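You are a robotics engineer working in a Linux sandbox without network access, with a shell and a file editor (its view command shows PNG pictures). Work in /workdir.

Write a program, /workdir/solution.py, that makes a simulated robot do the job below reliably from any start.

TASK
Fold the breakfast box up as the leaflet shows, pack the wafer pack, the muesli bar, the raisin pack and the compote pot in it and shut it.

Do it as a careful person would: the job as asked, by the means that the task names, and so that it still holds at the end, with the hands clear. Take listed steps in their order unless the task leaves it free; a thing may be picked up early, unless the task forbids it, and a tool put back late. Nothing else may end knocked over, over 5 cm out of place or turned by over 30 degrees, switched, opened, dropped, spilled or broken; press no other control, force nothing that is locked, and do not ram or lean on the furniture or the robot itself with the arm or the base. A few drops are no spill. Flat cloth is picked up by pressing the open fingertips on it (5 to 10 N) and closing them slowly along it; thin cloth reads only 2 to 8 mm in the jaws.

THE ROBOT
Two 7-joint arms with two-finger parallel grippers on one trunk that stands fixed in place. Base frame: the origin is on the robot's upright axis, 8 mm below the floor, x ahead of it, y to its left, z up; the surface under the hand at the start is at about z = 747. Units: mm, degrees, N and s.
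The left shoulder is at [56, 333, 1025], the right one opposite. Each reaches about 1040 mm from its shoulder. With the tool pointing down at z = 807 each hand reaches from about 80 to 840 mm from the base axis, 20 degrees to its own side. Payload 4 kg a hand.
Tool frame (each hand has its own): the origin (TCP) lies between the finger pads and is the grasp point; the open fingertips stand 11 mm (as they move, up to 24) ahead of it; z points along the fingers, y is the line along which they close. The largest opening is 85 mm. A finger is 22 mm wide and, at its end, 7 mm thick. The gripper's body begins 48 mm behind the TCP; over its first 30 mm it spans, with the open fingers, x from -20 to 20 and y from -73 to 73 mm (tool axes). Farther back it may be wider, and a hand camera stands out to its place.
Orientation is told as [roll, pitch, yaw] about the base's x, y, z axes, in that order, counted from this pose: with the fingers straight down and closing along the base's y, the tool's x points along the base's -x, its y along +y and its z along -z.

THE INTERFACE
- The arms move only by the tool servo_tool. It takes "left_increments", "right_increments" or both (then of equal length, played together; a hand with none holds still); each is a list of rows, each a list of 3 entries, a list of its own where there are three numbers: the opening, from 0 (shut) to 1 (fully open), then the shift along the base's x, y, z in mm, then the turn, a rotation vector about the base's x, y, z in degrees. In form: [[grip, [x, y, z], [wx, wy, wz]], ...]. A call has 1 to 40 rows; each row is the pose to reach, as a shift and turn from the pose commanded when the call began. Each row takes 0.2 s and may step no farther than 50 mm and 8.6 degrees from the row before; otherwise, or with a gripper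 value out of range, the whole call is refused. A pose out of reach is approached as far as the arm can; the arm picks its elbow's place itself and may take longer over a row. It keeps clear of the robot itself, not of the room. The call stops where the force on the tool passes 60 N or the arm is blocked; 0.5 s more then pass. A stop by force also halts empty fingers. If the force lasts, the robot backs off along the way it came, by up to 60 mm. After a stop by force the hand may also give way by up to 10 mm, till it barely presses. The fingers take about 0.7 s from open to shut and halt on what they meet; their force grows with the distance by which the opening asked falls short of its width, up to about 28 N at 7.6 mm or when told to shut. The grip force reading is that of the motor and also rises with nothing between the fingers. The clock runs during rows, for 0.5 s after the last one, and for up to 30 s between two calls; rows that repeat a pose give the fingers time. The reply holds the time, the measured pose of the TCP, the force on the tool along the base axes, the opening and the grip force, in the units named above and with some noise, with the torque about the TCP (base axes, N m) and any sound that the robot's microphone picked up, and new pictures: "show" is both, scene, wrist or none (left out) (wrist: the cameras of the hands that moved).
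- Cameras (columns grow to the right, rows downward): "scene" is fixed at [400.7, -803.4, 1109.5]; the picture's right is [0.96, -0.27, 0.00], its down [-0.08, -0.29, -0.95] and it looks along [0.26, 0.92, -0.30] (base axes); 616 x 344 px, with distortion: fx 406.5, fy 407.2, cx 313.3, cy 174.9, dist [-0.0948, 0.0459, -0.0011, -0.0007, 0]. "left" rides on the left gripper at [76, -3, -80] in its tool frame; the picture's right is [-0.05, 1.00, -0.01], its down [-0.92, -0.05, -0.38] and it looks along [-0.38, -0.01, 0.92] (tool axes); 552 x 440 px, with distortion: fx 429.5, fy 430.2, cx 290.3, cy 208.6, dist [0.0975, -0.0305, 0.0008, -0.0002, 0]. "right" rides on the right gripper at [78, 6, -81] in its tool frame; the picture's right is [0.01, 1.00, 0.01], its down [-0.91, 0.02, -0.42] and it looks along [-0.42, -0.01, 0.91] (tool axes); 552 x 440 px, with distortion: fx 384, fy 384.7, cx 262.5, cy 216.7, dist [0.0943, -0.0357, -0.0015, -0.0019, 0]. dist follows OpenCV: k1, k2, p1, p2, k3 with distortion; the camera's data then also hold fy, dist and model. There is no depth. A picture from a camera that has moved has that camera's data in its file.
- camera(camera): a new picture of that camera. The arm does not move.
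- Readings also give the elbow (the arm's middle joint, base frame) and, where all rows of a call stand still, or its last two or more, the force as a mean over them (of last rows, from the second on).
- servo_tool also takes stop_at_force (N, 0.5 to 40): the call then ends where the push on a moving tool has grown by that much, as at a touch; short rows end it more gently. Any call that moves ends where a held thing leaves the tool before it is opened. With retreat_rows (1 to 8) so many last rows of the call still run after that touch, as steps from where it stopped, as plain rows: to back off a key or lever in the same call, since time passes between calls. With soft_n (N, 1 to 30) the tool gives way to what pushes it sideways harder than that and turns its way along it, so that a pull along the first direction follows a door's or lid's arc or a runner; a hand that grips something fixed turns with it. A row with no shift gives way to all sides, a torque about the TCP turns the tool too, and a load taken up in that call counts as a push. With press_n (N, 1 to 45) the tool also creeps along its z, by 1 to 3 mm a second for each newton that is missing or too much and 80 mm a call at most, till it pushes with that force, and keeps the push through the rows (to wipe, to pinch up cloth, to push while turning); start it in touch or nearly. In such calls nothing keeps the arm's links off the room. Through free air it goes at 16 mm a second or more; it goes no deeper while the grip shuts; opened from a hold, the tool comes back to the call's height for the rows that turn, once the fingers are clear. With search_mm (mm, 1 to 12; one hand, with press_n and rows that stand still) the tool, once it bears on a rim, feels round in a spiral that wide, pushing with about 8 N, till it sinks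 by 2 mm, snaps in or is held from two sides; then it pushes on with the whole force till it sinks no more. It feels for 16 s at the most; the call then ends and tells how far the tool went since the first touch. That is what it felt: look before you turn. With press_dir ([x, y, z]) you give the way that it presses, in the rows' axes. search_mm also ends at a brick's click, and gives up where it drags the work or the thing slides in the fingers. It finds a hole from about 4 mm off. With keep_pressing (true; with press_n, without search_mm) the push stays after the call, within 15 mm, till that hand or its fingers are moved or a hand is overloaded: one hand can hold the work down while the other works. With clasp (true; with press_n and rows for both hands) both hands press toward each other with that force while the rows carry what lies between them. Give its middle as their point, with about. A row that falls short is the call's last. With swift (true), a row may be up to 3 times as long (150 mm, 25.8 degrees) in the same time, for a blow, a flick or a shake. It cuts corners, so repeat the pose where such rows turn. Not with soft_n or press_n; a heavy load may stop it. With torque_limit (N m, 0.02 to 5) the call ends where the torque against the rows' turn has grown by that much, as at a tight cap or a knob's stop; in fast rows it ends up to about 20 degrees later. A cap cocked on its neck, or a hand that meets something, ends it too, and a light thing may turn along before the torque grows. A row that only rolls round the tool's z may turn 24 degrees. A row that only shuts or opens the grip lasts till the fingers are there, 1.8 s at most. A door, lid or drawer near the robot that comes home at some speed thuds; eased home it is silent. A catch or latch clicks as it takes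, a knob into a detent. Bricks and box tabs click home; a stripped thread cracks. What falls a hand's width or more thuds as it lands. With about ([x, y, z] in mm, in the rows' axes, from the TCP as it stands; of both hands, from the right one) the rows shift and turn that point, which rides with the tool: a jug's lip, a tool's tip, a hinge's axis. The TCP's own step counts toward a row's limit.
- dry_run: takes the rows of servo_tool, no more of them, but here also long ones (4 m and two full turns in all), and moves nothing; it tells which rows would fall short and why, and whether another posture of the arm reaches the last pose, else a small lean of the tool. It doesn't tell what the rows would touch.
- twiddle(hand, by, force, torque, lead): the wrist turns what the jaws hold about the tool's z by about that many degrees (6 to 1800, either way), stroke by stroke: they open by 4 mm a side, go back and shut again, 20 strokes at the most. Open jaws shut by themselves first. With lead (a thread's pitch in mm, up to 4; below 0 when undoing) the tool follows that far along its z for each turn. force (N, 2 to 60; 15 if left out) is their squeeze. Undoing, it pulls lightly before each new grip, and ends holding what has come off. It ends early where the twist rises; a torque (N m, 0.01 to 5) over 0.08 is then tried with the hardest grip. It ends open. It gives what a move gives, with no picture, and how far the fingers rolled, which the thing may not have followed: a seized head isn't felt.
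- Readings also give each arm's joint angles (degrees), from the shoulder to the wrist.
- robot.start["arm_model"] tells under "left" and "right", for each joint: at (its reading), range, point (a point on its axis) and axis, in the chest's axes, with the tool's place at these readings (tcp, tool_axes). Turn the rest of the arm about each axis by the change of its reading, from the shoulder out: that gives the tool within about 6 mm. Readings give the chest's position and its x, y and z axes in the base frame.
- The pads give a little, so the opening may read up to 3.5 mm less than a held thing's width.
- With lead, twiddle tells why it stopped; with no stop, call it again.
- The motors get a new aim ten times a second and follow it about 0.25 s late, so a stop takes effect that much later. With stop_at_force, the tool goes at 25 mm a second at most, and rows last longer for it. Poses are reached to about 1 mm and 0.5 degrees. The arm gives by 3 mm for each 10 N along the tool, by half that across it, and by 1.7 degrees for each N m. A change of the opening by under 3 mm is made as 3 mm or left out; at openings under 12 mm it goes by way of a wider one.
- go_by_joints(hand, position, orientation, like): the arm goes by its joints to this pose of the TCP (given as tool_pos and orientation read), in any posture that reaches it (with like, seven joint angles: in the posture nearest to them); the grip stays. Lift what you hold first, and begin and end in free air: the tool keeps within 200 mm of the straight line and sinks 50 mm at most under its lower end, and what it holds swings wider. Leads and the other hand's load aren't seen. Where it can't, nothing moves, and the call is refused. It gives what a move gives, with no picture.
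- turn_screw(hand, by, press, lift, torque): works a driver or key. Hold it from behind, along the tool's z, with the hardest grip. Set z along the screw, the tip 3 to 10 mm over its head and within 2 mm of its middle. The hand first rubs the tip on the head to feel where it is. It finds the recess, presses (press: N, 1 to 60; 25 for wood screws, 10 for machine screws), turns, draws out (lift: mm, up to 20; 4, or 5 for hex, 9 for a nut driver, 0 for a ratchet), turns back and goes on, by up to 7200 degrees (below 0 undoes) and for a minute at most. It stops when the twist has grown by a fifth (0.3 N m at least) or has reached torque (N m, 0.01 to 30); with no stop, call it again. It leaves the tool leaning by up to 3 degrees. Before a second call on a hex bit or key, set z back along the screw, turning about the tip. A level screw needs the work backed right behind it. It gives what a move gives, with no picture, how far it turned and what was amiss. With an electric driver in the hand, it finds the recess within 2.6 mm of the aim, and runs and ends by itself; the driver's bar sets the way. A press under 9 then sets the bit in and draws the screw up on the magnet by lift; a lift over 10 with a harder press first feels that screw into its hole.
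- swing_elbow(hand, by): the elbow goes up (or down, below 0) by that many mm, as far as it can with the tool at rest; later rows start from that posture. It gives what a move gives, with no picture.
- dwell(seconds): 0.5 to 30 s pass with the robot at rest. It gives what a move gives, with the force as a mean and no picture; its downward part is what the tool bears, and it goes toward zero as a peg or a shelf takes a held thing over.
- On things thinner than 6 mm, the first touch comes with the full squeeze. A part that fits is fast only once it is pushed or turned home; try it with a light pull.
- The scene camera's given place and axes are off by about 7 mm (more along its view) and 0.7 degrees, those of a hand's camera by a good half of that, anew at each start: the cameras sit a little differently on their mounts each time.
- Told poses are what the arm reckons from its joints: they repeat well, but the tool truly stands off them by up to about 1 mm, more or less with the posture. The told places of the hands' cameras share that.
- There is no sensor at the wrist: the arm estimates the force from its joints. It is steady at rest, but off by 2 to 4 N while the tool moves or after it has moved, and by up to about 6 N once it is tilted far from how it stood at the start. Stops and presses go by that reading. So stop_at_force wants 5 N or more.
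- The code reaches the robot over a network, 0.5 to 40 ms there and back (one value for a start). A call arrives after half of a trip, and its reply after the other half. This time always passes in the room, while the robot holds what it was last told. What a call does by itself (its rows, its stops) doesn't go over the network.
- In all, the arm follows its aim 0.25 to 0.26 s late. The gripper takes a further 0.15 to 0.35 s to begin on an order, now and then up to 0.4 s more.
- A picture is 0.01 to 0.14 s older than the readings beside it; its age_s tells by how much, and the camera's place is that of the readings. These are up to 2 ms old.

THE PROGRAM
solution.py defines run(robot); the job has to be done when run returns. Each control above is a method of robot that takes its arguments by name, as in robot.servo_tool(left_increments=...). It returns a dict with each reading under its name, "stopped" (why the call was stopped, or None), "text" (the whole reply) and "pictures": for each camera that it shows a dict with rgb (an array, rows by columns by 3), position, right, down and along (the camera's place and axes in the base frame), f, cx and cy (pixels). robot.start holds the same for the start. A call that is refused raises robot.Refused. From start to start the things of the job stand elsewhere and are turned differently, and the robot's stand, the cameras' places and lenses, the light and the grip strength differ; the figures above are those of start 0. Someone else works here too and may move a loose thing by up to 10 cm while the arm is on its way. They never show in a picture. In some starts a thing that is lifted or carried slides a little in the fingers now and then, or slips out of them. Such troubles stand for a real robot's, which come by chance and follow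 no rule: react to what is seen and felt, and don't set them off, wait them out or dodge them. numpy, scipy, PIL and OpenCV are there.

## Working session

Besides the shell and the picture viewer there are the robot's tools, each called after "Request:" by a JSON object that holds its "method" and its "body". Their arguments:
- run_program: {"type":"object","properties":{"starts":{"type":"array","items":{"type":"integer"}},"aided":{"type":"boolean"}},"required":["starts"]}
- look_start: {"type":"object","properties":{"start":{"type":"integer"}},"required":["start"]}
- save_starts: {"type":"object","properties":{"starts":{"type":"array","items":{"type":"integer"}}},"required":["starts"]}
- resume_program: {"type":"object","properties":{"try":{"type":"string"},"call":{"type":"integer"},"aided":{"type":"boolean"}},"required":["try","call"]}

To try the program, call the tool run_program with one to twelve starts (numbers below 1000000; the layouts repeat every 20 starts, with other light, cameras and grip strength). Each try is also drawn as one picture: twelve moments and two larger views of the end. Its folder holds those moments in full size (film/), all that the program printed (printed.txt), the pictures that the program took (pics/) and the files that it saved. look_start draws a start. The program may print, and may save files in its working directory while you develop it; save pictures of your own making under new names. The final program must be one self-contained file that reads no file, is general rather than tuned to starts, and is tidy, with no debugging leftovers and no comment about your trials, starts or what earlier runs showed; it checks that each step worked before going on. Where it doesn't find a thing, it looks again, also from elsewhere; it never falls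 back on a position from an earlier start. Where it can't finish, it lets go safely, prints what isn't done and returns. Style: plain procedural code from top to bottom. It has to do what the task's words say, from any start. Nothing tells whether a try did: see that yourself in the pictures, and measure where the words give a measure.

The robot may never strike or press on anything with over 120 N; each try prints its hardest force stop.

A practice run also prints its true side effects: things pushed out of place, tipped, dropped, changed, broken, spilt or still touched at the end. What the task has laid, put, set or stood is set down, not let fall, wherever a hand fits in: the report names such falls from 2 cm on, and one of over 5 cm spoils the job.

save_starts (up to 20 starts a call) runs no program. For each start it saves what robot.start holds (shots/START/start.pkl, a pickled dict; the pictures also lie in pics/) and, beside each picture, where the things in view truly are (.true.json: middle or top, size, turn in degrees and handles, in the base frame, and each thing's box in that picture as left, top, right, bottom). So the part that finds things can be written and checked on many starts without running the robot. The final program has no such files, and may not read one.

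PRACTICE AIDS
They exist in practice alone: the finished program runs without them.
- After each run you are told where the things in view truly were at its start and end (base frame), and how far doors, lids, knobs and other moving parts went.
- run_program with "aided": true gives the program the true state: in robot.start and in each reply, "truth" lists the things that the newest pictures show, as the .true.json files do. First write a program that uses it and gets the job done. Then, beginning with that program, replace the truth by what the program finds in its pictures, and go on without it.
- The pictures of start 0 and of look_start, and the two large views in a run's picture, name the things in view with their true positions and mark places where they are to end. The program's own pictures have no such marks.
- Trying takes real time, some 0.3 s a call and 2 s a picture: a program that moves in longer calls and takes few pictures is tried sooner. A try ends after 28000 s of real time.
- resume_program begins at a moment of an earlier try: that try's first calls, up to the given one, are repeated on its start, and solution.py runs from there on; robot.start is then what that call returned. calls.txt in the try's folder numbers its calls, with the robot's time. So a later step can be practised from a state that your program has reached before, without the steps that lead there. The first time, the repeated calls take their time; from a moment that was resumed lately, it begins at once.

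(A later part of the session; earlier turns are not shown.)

Request:
{"method": "run_program", "body": {"starts": [310,311,312,313,314,315,316,317,318,319]}}

```text
start 310: the program ran to its end; ended at 1053 s after 584 calls; force stops 0; side effects: none; picture: runs/081_start310/film.png
truly, at the start (base frame, mm): breakfast box middle [465.0, -18.0, 748.0], turned 180.0 degrees; wafer pack middle [352.0, 321.0, 757.0], turned 93.0 degrees; breakfast box inside top [465.0, -20.0, 749.0], turned 180.0 degrees; muesli bar middle [638.0, 262.0, 755.0], turned 2.0 degrees; raisin pack middle [282.0, -214.0, 757.0], turned -127.0 degrees; compote pot middle [463.0, -476.0, 758.0], turned -58.0 degrees; breakfast box inner wall middle [466.0, 154.0, 748.0], turned to -0.0 degrees (shut 90.0, open 0.0); breakfast box wall top middle [466.0, 125.0, 748.0], turned to -0.0 degrees (shut 90.0, open 0.0); breakfast box front wall middle [466.0, 95.0, 748.0], turned to -0.0 degrees (shut 90.0, open 0.0); breakfast box left front ear middle [589.0, 94.0, 748.0], turned to -0.0 degrees (shut 90.0, open 0.0); breakfast box right front ear middle [343.0, 95.0, 748.0], turned to -0.0 degrees (shut 90.0, open 0.0); breakfast box back wall middle [464.0, -131.0, 748.0], turned to -0.0 degrees (shut 90.0, open 0.0); breakfast box lid middle [463.0, -239.0, 748.0], turned to 0.0 degrees (shut 90.0, open 0.0); breakfast box left side middle [588.0, -19.0, 748.0], turned to 0.0 degrees (shut 90.0, open 0.0); breakfast box right lid wing middle [351.0, -242.0, 748.0], turned to 0.0 degrees (shut 90.0, open 0.0); breakfast box right back ear middle [341.0, -130.0, 748.0], turned to 0.0 degrees (shut 90.0, open 0.0)
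truly, at the end (base frame, mm): breakfast box middle [403.0, 102.0, 748.0], turned -179.0 degrees; short divider middle [382.0, -751.0, 770.0], turned -5.0 degrees; breakfast box wall top middle [401.0, 186.0, 801.0], turned to 86.3 degrees (shut 90.0, open 0.0); breakfast box left front ear middle [468.0, 187.0, 775.0], turned to 89.6 degrees (shut 90.0, open 0.0); breakfast box front wall middle [401.0, 189.0, 775.0], turned to 89.5 degrees (shut 90.0, open 0.0); breakfast box inner wall middle [401.0, 182.0, 775.0], turned to 92.9 degrees (shut 90.0, open 0.0); breakfast box lid flap middle [401.0, 177.0, 779.0], turned to 87.3 degrees (shut 90.0, open 0.0)
truly, parts that move: breakfast box inner wall turns from 90 (shut) to 0 (open) degrees: -0 at the start, -0 to 108.5 on the way, 92.9 at the end; breakfast box wall top turns from 90 (shut) to 0 (open) degrees: -0 at the start, -0.1 to 101.4 on the way, 86.3 at the end; breakfast box front wall turns from 90 (shut) to 0 (open) degrees: -0 at the start, -0 to 90.7 on the way, 89.5 at the end; breakfast box left front ear turns from 90 (shut) to 0 (open) degrees: -0 at the start, -32 to 145.5 on the way, 89.6 at the end; breakfast box right front ear turns from 90 (shut) to 0 (open) degrees: -0 at the start, -39 to 146.6 on the way, 89.6 at the end; breakfast box back wall turns from 90 (shut) to 0 (open) degrees: -0 at the start, -2.2 to 90.5 on the way, 87.6 at the end; breakfast box lid turns from 90 (shut) to 0 (open) degrees: 0 at the start, -1 to 92.4 on the way, 92.4 at the end; breakfast box left side turns from 90 (shut) to 0 (open) degrees: 0 at the start, 0 to 147.9 on the way, 89.3 at the end
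The box is folded, packed and shut.

start 311: the program ran to its end; ended at 1071 s after 610 calls; force stops 0; side effects: none; picture: runs/081_start311/film.png
truly, at the start (base frame, mm): breakfast box middle [405.0, -5.0, 742.0], turned 174.0 degrees; wafer pack middle [370.0, 458.0, 752.0], turned -25.0 degrees; breakfast box inside top [405.0, -6.0, 743.0], turned 174.0 degrees; muesli bar middle [555.0, 366.0, 750.0], turned 61.0 degrees; raisin pack middle [431.0, -482.0, 750.0], turned 74.0 degrees; compote pot middle [517.0, -421.0, 753.0], turned 38.0 degrees; breakfast box left back ear middle [516.0, -129.0, 742.0], turned to 0.0 degrees (shut 90.0, open 0.0); breakfast box left lid wing middle [494.0, -239.0, 742.0], turned to 0.0 degrees (shut 90.0, open 0.0); breakfast box back wall middle [394.0, -117.0, 742.0], turned to -0.0 degrees (shut 90.0, open 0.0); breakfast box lid middle [383.0, -225.0, 742.0], turned to 0.0 degrees (shut 90.0, open 0.0); breakfast box left side middle [527.0, -17.0, 742.0], turned to 0.0 degrees (shut 90.0, open 0.0); breakfast box lid flap middle [372.0, -328.0, 742.0], turned to 0.0 degrees (shut 90.0, open 0.0); breakfast box leaflet middle [782.0, -82.0, 873.0], turned -95.0 degrees; breakfast box inner wall middle [422.0, 167.0, 742.0], turned to -0.0 degrees (shut 90.0, open 0.0); breakfast box wall top middle [419.0, 138.0, 742.0], turned to -0.0 degrees (shut 90.0, open 0.0); breakfast box left front ear middle [539.0, 95.0, 742.0], turned to -0.0 degrees (shut 90.0, open 0.0)
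truly, at the end (base frame, mm): breakfast box middle [430.0, 89.0, 742.0], turned -178.0 degrees; short divider middle [453.0, -658.0, 765.0], turned -1.0 degrees; long divider middle [452.0, -699.0, 765.0], turned -1.0 degrees; short divider middle [452.0, -741.0, 765.0], turned -1.0 degrees; divider holder middle [452.0, -741.0, 749.0], turned -91.0 degrees; breakfast box wall top middle [428.0, 173.0, 795.0], turned to 91.2 degrees (shut 90.0, open 0.0); long divider middle [451.0, -782.0, 765.0], turned -1.0 degrees; breakfast box front wall middle [428.0, 176.0, 768.0], turned to 89.5 degrees (shut 90.0, open 0.0); breakfast box inner wall middle [428.0, 169.0, 769.0], turned to 88.0 degrees (shut 90.0, open 0.0); breakfast box lid flap middle [428.0, 164.0, 771.0], turned to 87.2 degrees (shut 90.0, open 0.0); short divider middle [450.0, -823.0, 765.0], turned -1.0 degrees
truly, parts that move: breakfast box left back ear turns from 90 (shut) to 0 (open) degrees: 0 at the start, -33.6 to 149.2 on the way, 89.5 at the end; breakfast box left lid wing turns from 90 (shut) to 0 (open) degrees: 0 at the start, 0 to 169.6 on the way, 98 at the end; breakfast box back wall turns from 90 (shut) to 0 (open) degrees: -0 at the start, -2.3 to 90.5 on the way, 87.9 at the end; breakfast box lid turns from 90 (shut) to 0 (open) degrees: 0 at the start, -1 to 92.6 on the way, 92.6 at the end; breakfast box left side turns from 90 (shut) to 0 (open) degrees: 0 at the start, 0 to 148.3 on the way, 89.5 at the end; breakfast box lid flap turns from 90 (shut) to 0 (open) degrees: 0 at the start, 0 to 108.2 on the way, 87.2 at the end; breakfast box inner wall turns from 90 (shut) to 0 (open) degrees: -0 at the start, -0 to 108.9 on the way, 88 at the end; breakfast box wall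 top turns from 90 (shut) to 0 (open) degrees: -0 at the start, -0.1 to 107.5 on the way, 91.2 at the end
The box is folded, packed and shut.

start 312: the program ran to its end; ended at 944 s after 520 calls; force stops 0; side effects: none; picture: runs/081_start312/film.png
truly, at the start (base frame, mm): breakfast box middle [499.0, 10.0, 745.0], turned 148.0 degrees; wafer pack middle [441.0, 233.0, 755.0], turned 24.0 degrees; breakfast box inside top [498.0, 9.0, 746.0], turned 148.0 degrees; muesli bar middle [475.0, -463.0, 752.0], turned -77.0 degrees; raisin pack middle [721.0, 238.0, 754.0], turned 65.0 degrees; compote pot middle [324.0, -443.0, 754.0], turned 43.0 degrees; breakfast box wall top middle [576.0, 131.0, 745.0], turned to -0.0 degrees (shut 90.0, open 0.0); breakfast box front wall middle [560.0, 106.0, 745.0], turned to -0.0 degrees (shut 90.0, open 0.0); breakfast box right front ear middle [455.0, 171.0, 745.0], turned to -0.0 degrees (shut 90.0, open 0.0); breakfast box inner wall middle [591.0, 156.0, 745.0], turned to -0.0 degrees (shut 90.0, open 0.0); breakfast box right side middle [395.0, 76.0, 745.0], turned to 0.0 degrees (shut 90.0, open 0.0); breakfast box left lid wing middle [474.0, -240.0, 745.0], turned to 0.0 degrees (shut 90.0, open 0.0); breakfast box left front ear middle [663.0, 40.0, 745.0], turned to -0.0 degrees (shut 90.0, open 0.0); breakfast box leaflet middle [785.0, -264.0, 876.0], turned -88.0 degrees; breakfast box left back ear middle [543.0, -151.0, 745.0], turned to 0.0 degrees (shut 90.0, open 0.0); breakfast box left side middle [603.0, -56.0, 745.0], turned to 0.0 degrees (shut 90.0, open 0.0)
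truly, at the end (base frame, mm): breakfast box middle [433.0, 99.0, 745.0], turned -178.0 degrees; breakfast box wall top middle [429.0, 182.0, 798.0], turned to 85.4 degrees (shut 90.0, open 0.0); breakfast box front wall middle [429.0, 185.0, 771.0], turned to 89.5 degrees (shut 90.0, open 0.0); breakfast box left front ear middle [497.0, 185.0, 771.0], turned to 89.6 degrees (shut 90.0, open 0.0); breakfast box inner wall middle [429.0, 178.0, 772.0], turned to 93.8 degrees (shut 90.0, open 0.0); breakfast box lid flap middle [430.0, 175.0, 774.0], turned to 89.0 degrees (shut 90.0, open 0.0); breakfast box leaflet middle [785.0, -264.0, 876.0], turned -88.0 degrees
truly, parts that move: breakfast box wall top turns from 90 (shut) to 0 (open) degrees: -0 at the start, -0.1 to 102.7 on the way, 85.4 at the end; breakfast box front wall turns from 90 (shut) to 0 (open) degrees: -0 at the start, -0 to 91 on the way, 89.5 at the end; breakfast box right front ear turns from 90 (shut) to 0 (open) degrees: -0 at the start, -42 to 145.8 on the way, 89.6 at the end; breakfast box inner wall turns from 90 (shut) to 0 (open) degrees: -0 at the start, -0 to 109.3 on the way, 93.8 at the end; breakfast box right side turns from 90 (shut) to 0 (open) degrees: 0 at the start, 0 to 150.3 on the way, 89.4 at the end; breakfast box left lid wing turns from 90 (shut) to 0 (open) degrees: 0 at the start, 0 to 169.2 on the way, 97.8 at the end; breakfast box left front ear turns from 90 (shut) to 0 (open) degrees: -0 at the start, -32.2 to 145.7 on the way, 89.6 at the end; breakfast box left back ear turns from 90 (shut) to 0 (open) degrees: 0 at the start, -32.2 to 146.6 on the way, 89.6 at the end
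The box is folded, packed and shut.

start 313: the program ran to its end; ended at 1096 s after 599 calls; force stops 0; side effects: none; picture: runs/081_start313/film.png
truly, at the start (base frame, mm): breakfast box middle [585.0, -26.0, 750.0], turned -151.0 degrees; wafer pack middle [500.0, 309.0, 760.0], turned 135.0 degrees; breakfast box inside top [585.0, -27.0, 751.0], turned -151.0 degrees; muesli bar middle [699.0, 399.0, 757.0], turned -58.0 degrees; raisin pack middle [934.0, -457.0, 759.0], turned -133.0 degrees; compote pot middle [528.0, -306.0, 761.0], turned -145.0 degrees; breakfast box right back ear middle [530.0, -183.0, 750.0], turned to 0.0 degrees (shut 90.0, open 0.0); breakfast box right lid wing middle [593.0, -277.0, 750.0], turned to 0.0 degrees (shut 90.0, open 0.0); breakfast box inner wall middle [502.0, 126.0, 750.0], turned to -0.0 degrees (shut 90.0, open 0.0); breakfast box wall top middle [516.0, 100.0, 750.0], turned to -0.0 degrees (shut 90.0, open 0.0); breakfast box right side middle [476.0, -84.0, 750.0], turned to 0.0 degrees (shut 90.0, open 0.0); breakfast box front wall middle [531.0, 74.0, 750.0], turned to -0.0 degrees (shut 90.0, open 0.0); breakfast box back wall middle [639.0, -125.0, 750.0], turned to -0.0 degrees (shut 90.0, open 0.0); breakfast box left front ear middle [639.0, 132.0, 750.0], turned to -0.0 degrees (shut 90.0, open 0.0); breakfast box lid middle [690.0, -220.0, 750.0], turned to 0.0 degrees (shut 90.0, open 0.0); breakfast box right front ear middle [423.0, 15.0, 750.0], turned to -0.0 degrees (shut 90.0, open 0.0)
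truly, at the end (base frame, mm): breakfast box middle [541.0, 88.0, 750.0], turned -177.0 degrees; breakfast box wall top middle [536.0, 172.0, 803.0], turned to 86.3 degrees (shut 90.0, open 0.0); breakfast box front wall middle [536.0, 175.0, 776.0], turned to 89.5 degrees (shut 90.0, open 0.0); breakfast box inner wall middle [536.0, 168.0, 777.0], turned to 92.9 degrees (shut 90.0, open 0.0); short divider middle [703.0, -699.0, 772.0], turned 6.0 degrees; breakfast box lid flap middle [537.0, 164.0, 778.0], turned to 87.9 degrees (shut 90.0, open 0.0); breakfast box left front ear middle [603.0, 176.0, 777.0], turned to 89.6 degrees (shut 90.0, open 0.0); long divider middle [707.0, -738.0, 772.0], turned 6.0 degrees
truly, parts that move: breakfast box right back ear turns from 90 (shut) to 0 (open) degrees: 0 at the start, -36.5 to 148.2 on the way, 89.5 at the end; breakfast box right lid wing turns from 90 (shut) to 0 (open) degrees: 0 at the start, 0 to 165.1 on the way, 95.4 at the end; breakfast box inner wall turns from 90 (shut) to 0 (open) degrees: -0 at the start, -0 to 109.1 on the way, 92.9 at the end; breakfast box wall top turns from 90 (shut) to 0 (open) degrees: -0 at the start, -0.1 to 106.2 on the way, 86.3 at the end; breakfast box right side turns from 90 (shut) to 0 (open) degrees: 0 at the start, 0 to 149 on the way, 89.4 at the end; breakfast box front wall turns from 90 (shut) to 0 (open) degrees: -0 at the start, -0 to 91.2 on the way, 89.5 at the end; breakfast box back wall turns from 90 (shut) to 0 (open) degrees: -0 at the start, -2.2 to 90.5 on the way, 88.8 at the end; breakfast box left front ear turns from 90 (shut) to 0 (open) degrees: -0 at the start, -35.7 to 145.7 on the way, 89.6 at the end
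The box is folded, packed and shut.

start 314: the program ran to its end; ended at 941 s after 513 calls; force stops 0; side effects: none; picture: runs/081_start314/film.png
truly, at the start (base frame, mm): breakfast box middle [625.0, 19.0, 741.0], turned 6.0 degrees; wafer pack middle [509.0, 422.0, 750.0], turned -103.0 degrees; breakfast box inside top [625.0, 21.0, 742.0], turned 6.0 degrees; muesli bar middle [788.0, 447.0, 749.0], turned -15.0 degrees; raisin pack middle [680.0, -413.0, 750.0], turned -67.0 degrees; compote pot middle [437.0, -31.0, 751.0], turned 27.0 degrees; breakfast box left front ear middle [515.0, -105.0, 741.0], turned to -0.0 degrees (shut 90.0, open 0.0); breakfast box left lid wing middle [489.0, 231.0, 741.0], turned to 0.0 degrees (shut 90.0, open 0.0); breakfast box lid middle [602.0, 239.0, 741.0], turned to 0.0 degrees (shut 90.0, open 0.0); breakfast box lid flap middle [591.0, 342.0, 741.0], turned to 0.0 degrees (shut 90.0, open 0.0); breakfast box left side middle [503.0, 6.0, 741.0], turned to 0.0 degrees (shut 90.0, open 0.0); breakfast box left back ear middle [491.0, 118.0, 741.0], turned to 0.0 degrees (shut 90.0, open 0.0); breakfast box wall top middle [640.0, -123.0, 741.0], turned to -0.0 degrees (shut 90.0, open 0.0); breakfast box inner wall middle [643.0, -152.0, 741.0], turned to -0.0 degrees (shut 90.0, open 0.0); breakfast box front wall middle [637.0, -93.0, 741.0], turned to -0.0 degrees (shut 90.0, open 0.0); breakfast box back wall middle [613.0, 132.0, 741.0], turned to -0.0 degrees (shut 90.0, open 0.0)
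truly, at the end (base frame, mm): breakfast box middle [492.0, -99.0, 741.0], turned -2.0 degrees; short divider middle [602.0, -618.0, 762.0], turned 0.0 degrees; long divider middle [602.0, -655.0, 762.0], turned 0.0 degrees; short divider middle [602.0, -693.0, 762.0], turned 0.0 degrees; divider holder middle [602.0, -693.0, 747.0], turned -90.0 degrees; breakfast box wall top middle [490.0, -182.0, 794.0], turned to 88.5 degrees (shut 90.0, open 0.0); long divider middle [603.0, -730.0, 762.0], turned 0.0 degrees; breakfast box front wall middle [490.0, -186.0, 767.0], turned to 89.5 degrees (shut 90.0, open 0.0); breakfast box inner wall middle [490.0, -179.0, 768.0], turned to 90.7 degrees (shut 90.0, open 0.0); breakfast box right front ear middle [557.0, -184.0, 768.0], turned to 89.6 degrees (shut 90.0, open 0.0); short divider middle [603.0, -768.0, 762.0], turned 0.0 degrees
truly, parts that move: breakfast box left front ear turns from 90 (shut) to 0 (open) degrees: -0 at the start, -42.1 to 144.6 on the way, 89.6 at the end; breakfast box left lid wing turns from 90 (shut) to 0 (open) degrees: 0 at the start, 0 to 166 on the way, 95.9 at the end; breakfast box lid turns from 90 (shut) to 0 (open) degrees: 0 at the start, -1.1 to 92.8 on the way, 92.8 at the end; breakfast box lid flap turns from 90 (shut) to 0 (open) degrees: 0 at the start, 0 to 114.8 on the way, 86.9 at the end; breakfast box left side turns from 90 (shut) to 0 (open) degrees: 0 at the start, 0 to 150.3 on the way, 89.2 at the end; breakfast box left back ear turns from 90 (shut) to 0 (open) degrees: 0 at the start, -42 to 147.2 on the way, 89.5 at the end; breakfast box wall top turns from 90 (shut) to 0 (open) degrees: -0 at the start, -0.1 to 104 on the way, 88.5 at the end; breakfast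 box inner wall turns from 90 (shut) to 0 (open) degrees: -0 at the start, -0 to 107.7 on the way, 90.7 at the end
The box is folded, packed and shut.

start 315: the program ran to its end; ended at 1059 s after 589 calls; force stops 0; side effects: none; picture: runs/081_start315/film.png
truly, at the start (base frame, mm): breakfast box middle [673.0, 116.0, 732.0], turned 130.0 degrees; wafer pack middle [554.0, 357.0, 742.0], turned 101.0 degrees; breakfast box inside top [672.0, 115.0, 734.0], turned 130.0 degrees; muesli bar middle [666.0, 335.0, 741.0], turned -139.0 degrees; raisin pack middle [744.0, -443.0, 741.0], turned 76.0 degrees; compote pot middle [489.0, -300.0, 744.0], turned -87.0 degrees; breakfast box right side middle [594.0, 211.0, 732.0], turned to 0.0 degrees (shut 90.0, open 0.0); breakfast box right front ear middle [681.0, 282.0, 732.0], turned to -0.0 degrees (shut 90.0, open 0.0); breakfast box right back ear middle [508.0, 139.0, 732.0], turned to 0.0 degrees (shut 90.0, open 0.0); breakfast box lid flap middle [423.0, -91.0, 732.0], turned to 0.0 degrees (shut 90.0, open 0.0); breakfast box lid middle [503.0, -25.0, 732.0], turned to 0.0 degrees (shut 90.0, open 0.0); breakfast box left lid wing middle [572.0, -114.0, 732.0], turned to 0.0 degrees (shut 90.0, open 0.0); breakfast box front wall middle [760.0, 188.0, 732.0], turned to -0.0 degrees (shut 90.0, open 0.0); breakfast box right lid wing middle [428.0, 59.0, 732.0], turned to 0.0 degrees (shut 90.0, open 0.0); breakfast box wall top middle [783.0, 207.0, 732.0], turned to -0.0 degrees (shut 90.0, open 0.0); breakfast box back wall middle [586.0, 44.0, 732.0], turned to -0.0 degrees (shut 90.0, open 0.0)
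truly, at the end (base frame, mm): breakfast box middle [537.0, 99.0, 732.0], turned -178.0 degrees; short divider middle [553.0, -679.0, 757.0], turned -7.0 degrees; long divider middle [548.0, -721.0, 757.0], turned -7.0 degrees; breakfast box wall top middle [534.0, 182.0, 785.0], turned to 89.2 degrees (shut 90.0, open 0.0); short divider middle [543.0, -763.0, 757.0], turned -7.0 degrees; breakfast box front wall middle [534.0, 186.0, 759.0], turned to 89.5 degrees (shut 90.0, open 0.0); divider holder middle [543.0, -763.0, 739.0], turned -97.0 degrees; breakfast box inner wall middle [534.0, 179.0, 759.0], turned to 90.0 degrees (shut 90.0, open 0.0); breakfast box lid flap middle [534.0, 174.0, 762.0], turned to 86.9 degrees (shut 90.0, open 0.0); long divider middle [538.0, -806.0, 757.0], turned -7.0 degrees
truly, parts that move: breakfast box right side turns from 90 (shut) to 0 (open) degrees: 0 at the start, 0 to 150.7 on the way, 89.4 at the end; breakfast box right front ear turns from 90 (shut) to 0 (open) degrees: -0 at the start, -43.7 to 146.5 on the way, 89.6 at the end; breakfast box right back ear turns from 90 (shut) to 0 (open) degrees: 0 at the start, -43.7 to 147 on the way, 89.5 at the end; breakfast box lid flap turns from 90 (shut) to 0 (open) degrees: 0 at the start, 0 to 118.5 on the way, 86.9 at the end; breakfast box lid turns from 90 (shut) to 0 (open) degrees: 0 at the start, -1 to 92.9 on the way, 92.9 at the end; breakfast box left lid wing turns from 90 (shut) to 0 (open) degrees: 0 at the start, 0 to 170.5 on the way, 98.4 at the end; breakfast box front wall turns from 90 (shut) to 0 (open) degrees: -0 at the start, -0 to 91.1 on the way, 89.5 at the end; breakfast box right lid wing turns from 90 (shut) to 0 (open) degrees: 0 at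 the start, 0 to 165.2 on the way, 95.5 at the end
The box is folded, packed and shut.

start 316: the program ran to its end; ended at 1032 s after 572 calls; force stops 0; side effects: none; picture: runs/081_start316/film.png
truly, at the start (base frame, mm): breakfast box middle [491.0, -156.0, 737.0], turned 28.0 degrees; wafer pack middle [521.0, 221.0, 747.0], turned 79.0 degrees; breakfast box inside top [490.0, -155.0, 739.0], turned 28.0 degrees; muesli bar middle [444.0, 237.0, 745.0], turned 83.0 degrees; raisin pack middle [497.0, -434.0, 746.0], turned -145.0 degrees; compote pot middle [344.0, -370.0, 748.0], turned 0.0 degrees; breakfast box wall top middle [557.0, -283.0, 737.0], turned to -0.0 degrees (shut 90.0, open 0.0); breakfast box left front ear middle [434.0, -313.0, 737.0], turned to -0.0 degrees (shut 90.0, open 0.0); breakfast box front wall middle [543.0, -257.0, 737.0], turned to -0.0 degrees (shut 90.0, open 0.0); breakfast box inner wall middle [571.0, -309.0, 737.0], turned to -0.0 degrees (shut 90.0, open 0.0); breakfast box right lid wing middle [487.0, 95.0, 737.0], turned to 0.0 degrees (shut 90.0, open 0.0); breakfast box lid middle [388.0, 40.0, 737.0], turned to -0.0 degrees (shut 90.0, open 0.0); breakfast box left side middle [382.0, -213.0, 737.0], turned to 0.0 degrees (shut 90.0, open 0.0); breakfast box right back ear middle [548.0, 0.0, 737.0], turned to 0.0 degrees (shut 90.0, open 0.0); breakfast box lid flap middle [341.0, 132.0, 737.0], turned to 0.0 degrees (shut 90.0, open 0.0); breakfast box back wall middle [438.0, -56.0, 737.0], turned to -0.0 degrees (shut 90.0, open 0.0)
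truly, at the end (base frame, mm): breakfast box middle [460.0, -105.0, 737.0], turned 0.0 degrees; short divider middle [539.0, -639.0, 761.0], turned -3.0 degrees; long divider middle [536.0, -680.0, 761.0], turned -3.0 degrees; short divider middle [534.0, -722.0, 761.0], turned -3.0 degrees; breakfast box wall top middle [460.0, -189.0, 790.0], turned to 87.8 degrees (shut 90.0, open 0.0); divider holder middle [534.0, -722.0, 744.0], turned -93.0 degrees; long divider middle [532.0, -764.0, 761.0], turned -3.0 degrees; breakfast box front wall middle [460.0, -192.0, 764.0], turned to 89.5 degrees (shut 90.0, open 0.0); breakfast box inner wall middle [460.0, -185.0, 764.0], turned to 91.5 degrees (shut 90.0, open 0.0); breakfast box right front ear middle [527.0, -189.0, 764.0], turned to 89.6 degrees (shut 90.0, open 0.0); short divider middle [530.0, -806.0, 761.0], turned -3.0 degrees
truly, parts that move: breakfast box wall top turns from 90 (shut) to 0 (open) degrees: -0 at the start, -0.1 to 106 on the way, 87.8 at the end; breakfast box left front ear turns from 90 (shut) to 0 (open) degrees: -0 at the start, -43.7 to 146.1 on the way, 89.6 at the end; breakfast box front wall turns from 90 (shut) to 0 (open) degrees: -0 at the start, -0 to 90.9 on the way, 89.5 at the end; breakfast box inner wall turns from 90 (shut) to 0 (open) degrees: -0 at the start, -0 to 108.1 on the way, 91.5 at the end; breakfast box right lid wing turns from 90 (shut) to 0 (open) degrees: 0 at the start, 0 to 169.4 on the way, 97.7 at the end; breakfast box lid turns from 90 (shut) to 0 (open) degrees: -0 at the start, -1 to 92.6 on the way, 92.6 at the end; breakfast box left side turns from 90 (shut) to 0 (open) degrees: 0 at the start, 0 to 150.7 on the way, 89.2 at the end;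 breakfast box right back ear turns from 90 (shut) to 0 (open) degrees: 0 at the start, -28.4 to 146.3 on the way, 89.5 at the end
The box is folded, packed and shut.

start 317: the program ran to its end; ended at 969 s after 530 calls; force stops 0; side effects: none; picture: runs/081_start317/film.png
truly, at the start (base frame, mm): breakfast box middle [605.0, -75.0, 746.0], turned 171.0 degrees; wafer pack middle [728.0, 220.0, 756.0], turned 166.0 degrees; breakfast box inside top [604.0, -77.0, 748.0], turned 171.0 degrees; muesli bar middle [592.0, 304.0, 754.0], turned 50.0 degrees; raisin pack middle [509.0, -491.0, 754.0], turned 155.0 degrees; compote pot middle [685.0, -435.0, 757.0], turned 136.0 degrees; breakfast box lid flap middle [553.0, -396.0, 746.0], turned to 0.0 degrees (shut 90.0, open 0.0); breakfast box lid middle [569.0, -294.0, 746.0], turned to 0.0 degrees (shut 90.0, open 0.0); breakfast box right lid wing middle [458.0, -279.0, 746.0], turned to 0.0 degrees (shut 90.0, open 0.0); breakfast box right front ear middle [501.0, 55.0, 746.0], turned to -0.0 degrees (shut 90.0, open 0.0); breakfast box left lid wing middle [680.0, -315.0, 746.0], turned to 0.0 degrees (shut 90.0, open 0.0); breakfast box inner wall middle [632.0, 95.0, 746.0], turned to -0.0 degrees (shut 90.0, open 0.0); breakfast box wall top middle [628.0, 66.0, 746.0], turned to -0.0 degrees (shut 90.0, open 0.0); breakfast box front wall middle [623.0, 37.0, 746.0], turned to -0.0 degrees (shut 90.0, open 0.0); breakfast box back wall middle [587.0, -187.0, 746.0], turned to -0.0 degrees (shut 90.0, open 0.0); breakfast box right back ear middle [465.0, -167.0, 746.0], turned to 0.0 degrees (shut 90.0, open 0.0)
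truly, at the end (base frame, mm): breakfast box middle [537.0, 106.0, 746.0], turned -177.0 degrees; breakfast box wall top middle [532.0, 190.0, 799.0], turned to 87.6 degrees (shut 90.0, open 0.0); breakfast box front wall middle [531.0, 193.0, 773.0], turned to 89.5 degrees (shut 90.0, open 0.0); breakfast box inner wall middle [532.0, 186.0, 774.0], turned to 91.6 degrees (shut 90.0, open 0.0); breakfast box lid flap middle [532.0, 182.0, 775.0], turned to 86.9 degrees (shut 90.0, open 0.0); short divider middle [552.0, -790.0, 769.0], turned -7.0 degrees; breakfast box left front ear middle [599.0, 194.0, 773.0], turned to 89.6 degrees (shut 90.0, open 0.0)
truly, parts that move: breakfast box lid flap turns from 90 (shut) to 0 (open) degrees: 0 at the start, 0 to 119.3 on the way, 86.9 at the end; breakfast box lid turns from 90 (shut) to 0 (open) degrees: 0 at the start, -1 to 92.9 on the way, 92.9 at the end; breakfast box right lid wing turns from 90 (shut) to 0 (open) degrees: 0 at the start, 0 to 165.2 on the way, 95.2 at the end; breakfast box right front ear turns from 90 (shut) to 0 (open) degrees: -0 at the start, -29 to 146.3 on the way, 89.6 at the end; breakfast box left lid wing turns from 90 (shut) to 0 (open) degrees: 0 at the start, 0 to 170.2 on the way, 98.1 at the end; breakfast box inner wall turns from 90 (shut) to 0 (open) degrees: -0 at the start, -0 to 107.3 on the way, 91.6 at the end; breakfast box wall top turns from 90 (shut) to 0 (open) degrees: -0 at the start, -0.1 to 102.7 on the way, 87.6 at the end; breakfast box front wall turns from 90 (shut) to 0 (open) degrees: -0 at the start, -0 to 90.8 on the way, 89.5 at the end
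The box is folded, packed and shut.

start 318: the program ran to its end; ended at 1130 s after 659 calls; force stops 0; side effects: none; picture: runs/081_start318/film.png
truly, at the start (base frame, mm): breakfast box middle [518.0, 2.0, 737.0], turned -156.0 degrees; wafer pack middle [515.0, 346.0, 747.0], turned 79.0 degrees; breakfast box inside top [519.0, 0.0, 739.0], turned -156.0 degrees; muesli bar middle [676.0, 288.0, 745.0], turned 130.0 degrees; raisin pack middle [570.0, -390.0, 746.0], turned -51.0 degrees; compote pot middle [491.0, -400.0, 748.0], turned -36.0 degrees; breakfast box right lid wing middle [508.0, -249.0, 737.0], turned to 0.0 degrees (shut 90.0, open 0.0); breakfast box inner wall middle [447.0, 159.0, 737.0], turned to -0.0 degrees (shut 90.0, open 0.0); breakfast box wall top middle [459.0, 132.0, 737.0], turned to -0.0 degrees (shut 90.0, open 0.0); breakfast box right back ear middle [453.0, -152.0, 737.0], turned to 0.0 degrees (shut 90.0, open 0.0); breakfast box left front ear middle [584.0, 155.0, 737.0], turned to -0.0 degrees (shut 90.0, open 0.0); breakfast box front wall middle [471.0, 105.0, 737.0], turned to -0.0 degrees (shut 90.0, open 0.0); breakfast box lid middle [610.0, -200.0, 737.0], turned to 0.0 degrees (shut 90.0, open 0.0); breakfast box back wall middle [565.0, -101.0, 737.0], turned to -0.0 degrees (shut 90.0, open 0.0); breakfast box lid flap middle [652.0, -294.0, 737.0], turned to 0.0 degrees (shut 90.0, open 0.0); breakfast box left side middle [630.0, 53.0, 737.0], turned to 0.0 degrees (shut 90.0, open 0.0)
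truly, at the end (base frame, mm): breakfast box middle [465.0, 89.0, 737.0], turned -177.0 degrees; short divider middle [579.0, -659.0, 762.0], turned 1.0 degrees; long divider middle [580.0, -701.0, 762.0], turned 1.0 degrees; short divider middle [581.0, -744.0, 762.0], turned 1.0 degrees; breakfast box wall top middle [460.0, 173.0, 791.0], turned to 89.5 degrees (shut 90.0, open 0.0); divider holder middle [581.0, -744.0, 745.0], turned -89.0 degrees; breakfast box front wall middle [460.0, 176.0, 764.0], turned to 89.5 degrees (shut 90.0, open 0.0); breakfast box inner wall middle [460.0, 169.0, 764.0], turned to 89.8 degrees (shut 90.0, open 0.0); breakfast box lid flap middle [461.0, 165.0, 767.0], turned to 87.1 degrees (shut 90.0, open 0.0); long divider middle [582.0, -787.0, 762.0], turned 1.0 degrees
truly, parts that move: breakfast box right lid wing turns from 90 (shut) to 0 (open) degrees: 0 at the start, 0 to 165 on the way, 95.1 at the end; breakfast box inner wall turns from 90 (shut) to 0 (open) degrees: -0 at the start, -0 to 109 on the way, 89.8 at the end; breakfast box wall top turns from 90 (shut) to 0 (open) degrees: -0 at the start, -0.1 to 106.3 on the way, 89.5 at the end; breakfast box right back ear turns from 90 (shut) to 0 (open) degrees: 0 at the start, -37.6 to 146.3 on the way, 89.5 at the end; breakfast box left front ear turns from 90 (shut) to 0 (open) degrees: -0 at the start, -33.7 to 147.6 on the way, 89.6 at the end; breakfast box front wall turns from 90 (shut) to 0 (open) degrees: -0 at the start, -0 to 91 on the way, 89.5 at the end; breakfast box lid turns from 90 (shut) to 0 (open) degrees: 0 at the start, -1.1 to 92.7 on the way, 92.7 at the end; breakfast box back wall turns from 90 (shut) to 0 (open) degrees: -0 at the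 start, -2.4 to 89.7 on the way, 87.7 at the end
The box is folded, packed and shut.

start 319: the program ran to its end; ended at 1090 s after 613 calls; force stops 0; side effects: none; picture: runs/081_start319/film.png
truly, at the start (base frame, mm): breakfast box middle [547.0, 88.0, 739.0], turned 154.0 degrees; wafer pack middle [617.0, 370.0, 749.0], turned -118.0 degrees; breakfast box inside top [546.0, 87.0, 741.0], turned 154.0 degrees; muesli bar middle [519.0, 426.0, 747.0], turned -151.0 degrees; raisin pack middle [514.0, -483.0, 749.0], turned 138.0 degrees; compote pot middle [653.0, -235.0, 750.0], turned 94.0 degrees; breakfast box left lid wing middle [551.0, -163.0, 739.0], turned to 0.0 degrees (shut 90.0, open 0.0); breakfast box lid middle [451.0, -111.0, 739.0], turned to 0.0 degrees (shut 90.0, open 0.0); breakfast box lid flap middle [406.0, -205.0, 739.0], turned to 0.0 degrees (shut 90.0, open 0.0); breakfast box left back ear middle [609.0, -67.0, 739.0], turned to 0.0 degrees (shut 90.0, open 0.0); breakfast box back wall middle [498.0, -14.0, 739.0], turned to -0.0 degrees (shut 90.0, open 0.0); breakfast box inner wall middle [622.0, 244.0, 739.0], turned to -0.0 degrees (shut 90.0, open 0.0); breakfast box wall top middle [609.0, 217.0, 739.0], turned to -0.0 degrees (shut 90.0, open 0.0); breakfast box right front ear middle [485.0, 243.0, 739.0], turned to -0.0 degrees (shut 90.0, open 0.0); breakfast box front wall middle [596.0, 190.0, 739.0], turned to -0.0 degrees (shut 90.0, open 0.0); breakfast box right lid wing middle [348.0, -66.0, 739.0], turned to 0.0 degrees (shut 90.0, open 0.0)
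truly, at the end (base frame, mm): breakfast box middle [464.0, 102.0, 739.0], turned -178.0 degrees; short divider middle [517.0, -670.0, 761.0], turned 1.0 degrees; long divider middle [517.0, -710.0, 761.0], turned 1.0 degrees; short divider middle [518.0, -749.0, 761.0], turned 1.0 degrees; breakfast box wall top middle [462.0, 185.0, 792.0], turned to 91.4 degrees (shut 90.0, open 0.0); divider holder middle [518.0, -749.0, 746.0], turned -89.0 degrees; breakfast box front wall middle [462.0, 189.0, 766.0], turned to 89.5 degrees (shut 90.0, open 0.0); breakfast box inner wall middle [462.0, 182.0, 766.0], turned to 87.8 degrees (shut 90.0, open 0.0); breakfast box left front ear middle [529.0, 187.0, 766.0], turned to 89.6 degrees (shut 90.0, open 0.0); breakfast box lid flap middle [462.0, 177.0, 768.0], turned to 86.9 degrees (shut 90.0, open 0.0); long divider middle [518.0, -788.0, 761.0], turned 1.0 degrees; short divider middle [519.0, -827.0, 761.0], turned 1.0 degrees
truly, parts that move: breakfast box left lid wing turns from 90 (shut) to 0 (open) degrees: 0 at the start, 0 to 169.6 on the way, 97.9 at the end; breakfast box lid turns from 90 (shut) to 0 (open) degrees: 0 at the start, -1.1 to 92.9 on the way, 92.9 at the end; breakfast box lid flap turns from 90 (shut) to 0 (open) degrees: 0 at the start, 0 to 114.2 on the way, 86.9 at the end; breakfast box left back ear turns from 90 (shut) to 0 (open) degrees: 0 at the start, -31.4 to 148.4 on the way, 89.5 at the end; breakfast box back wall turns from 90 (shut) to 0 (open) degrees: -0 at the start, -2.4 to 90.4 on the way, 87.7 at the end; breakfast box inner wall turns from 90 (shut) to 0 (open) degrees: -0 at the start, -0 to 106.8 on the way, 87.8 at the end; breakfast box wall top turns from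 90 (shut) to 0 (open) degrees: -0 at the start, -0.1 to 108.2 on the way, 91.4 at the end; breakfast box right front ear turns from 90 (shut) to 0 (open) degrees: -0 at the start, -37.1 to 145.1 on the way, 89.6 at the end
The box is folded, packed and shut.
```

```bash
cd /workdir && md5sum solution.py tmp/final_081.py && ./C 081
```

```text
59cc90297a812abcbbc34f25a7b5396f  solution.py
59cc90297a812abcbbc34f25a7b5396f  tmp/final_081.py
310 73 pics
311 72 pics
312 69 pics
313 73 pics
314 69 pics
315 72 pics
316 71 pics
317 70 pics
318 75 pics
319 73 pics
```

View /workdir/tmp/a.png

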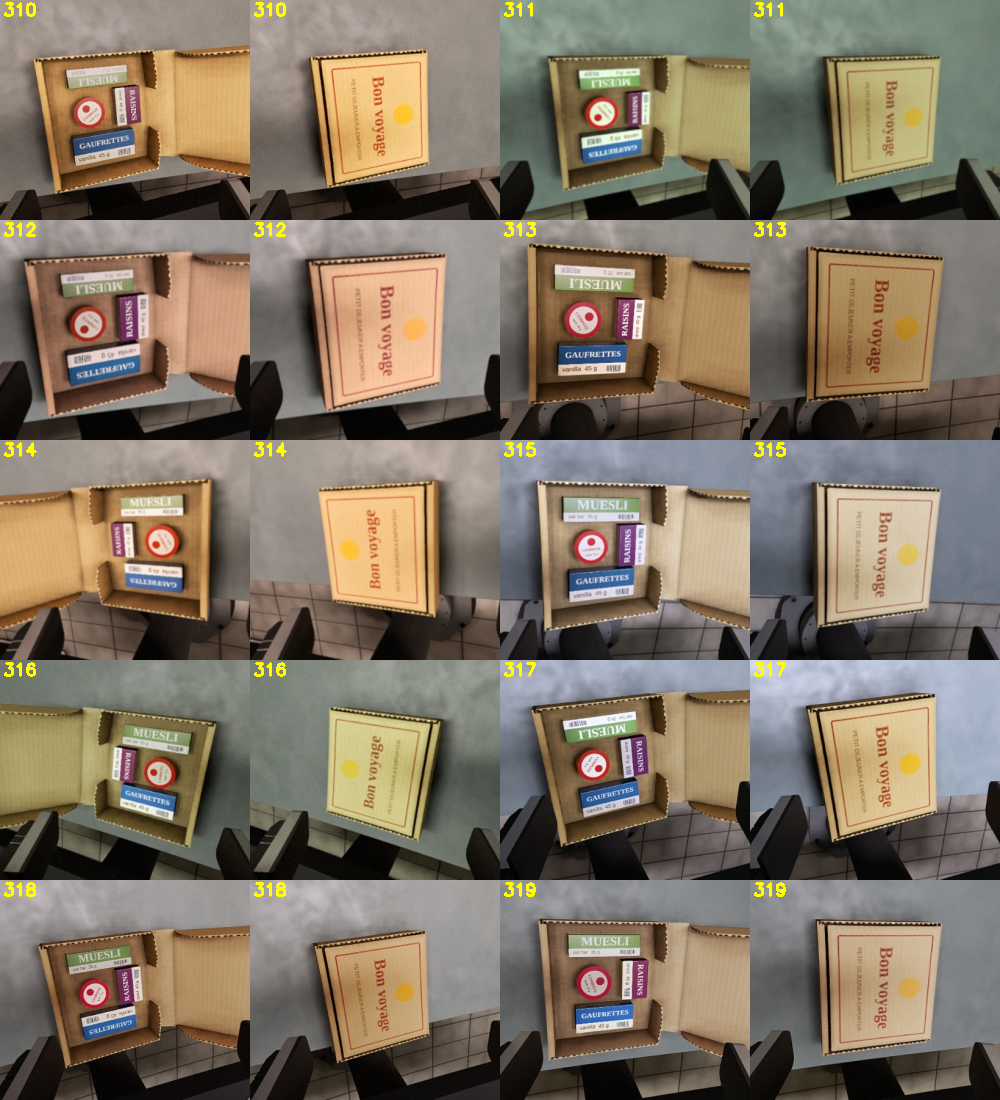

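```bash
cd /workdir && cat C; ls -d */081* 2>/dev/null | head; ls | head -30
```

```text
#!/usr/bin/env python3
# C run : packed + shut views of each try
import sys,glob,cv2,numpy as np,os
T=[]
for d in sorted(glob.glob(f'/workdir/runs/{sys.argv[1]}_*')):
    P=sorted(glob.glob(d+'/pics/*.png'),key=lambda s:int(os.path.basename(s).split('_')[0]))
    for p in P[-3:-1]:
        im=cv2.resize(cv2.imread(p)[40:400,70:480],(250,220),interpolation=cv2.INTER_AREA); cv2.putText(im,d[-3:],(3,15),0,.55,(0,255,255),2); T.append(im)
    print(d[-3:],len(P),'pics')
while len(T)%4: T.append(T[0]*0)
cv2.imwrite('/workdir/tmp/a.png',np.vstack([np.hstack(T[i:i+4]) for i in range(0,len(T),4)]))
runs/081_start310
runs/081_start311
runs/081_start312
runs/081_start313
runs/081_start314
runs/081_start315
runs/081_start316
runs/081_start317
runs/081_start318
runs/081_start319
B
C
F
G
L
M
R
T
dev
pics
runs
shots
solution.py
start0
tmp
```

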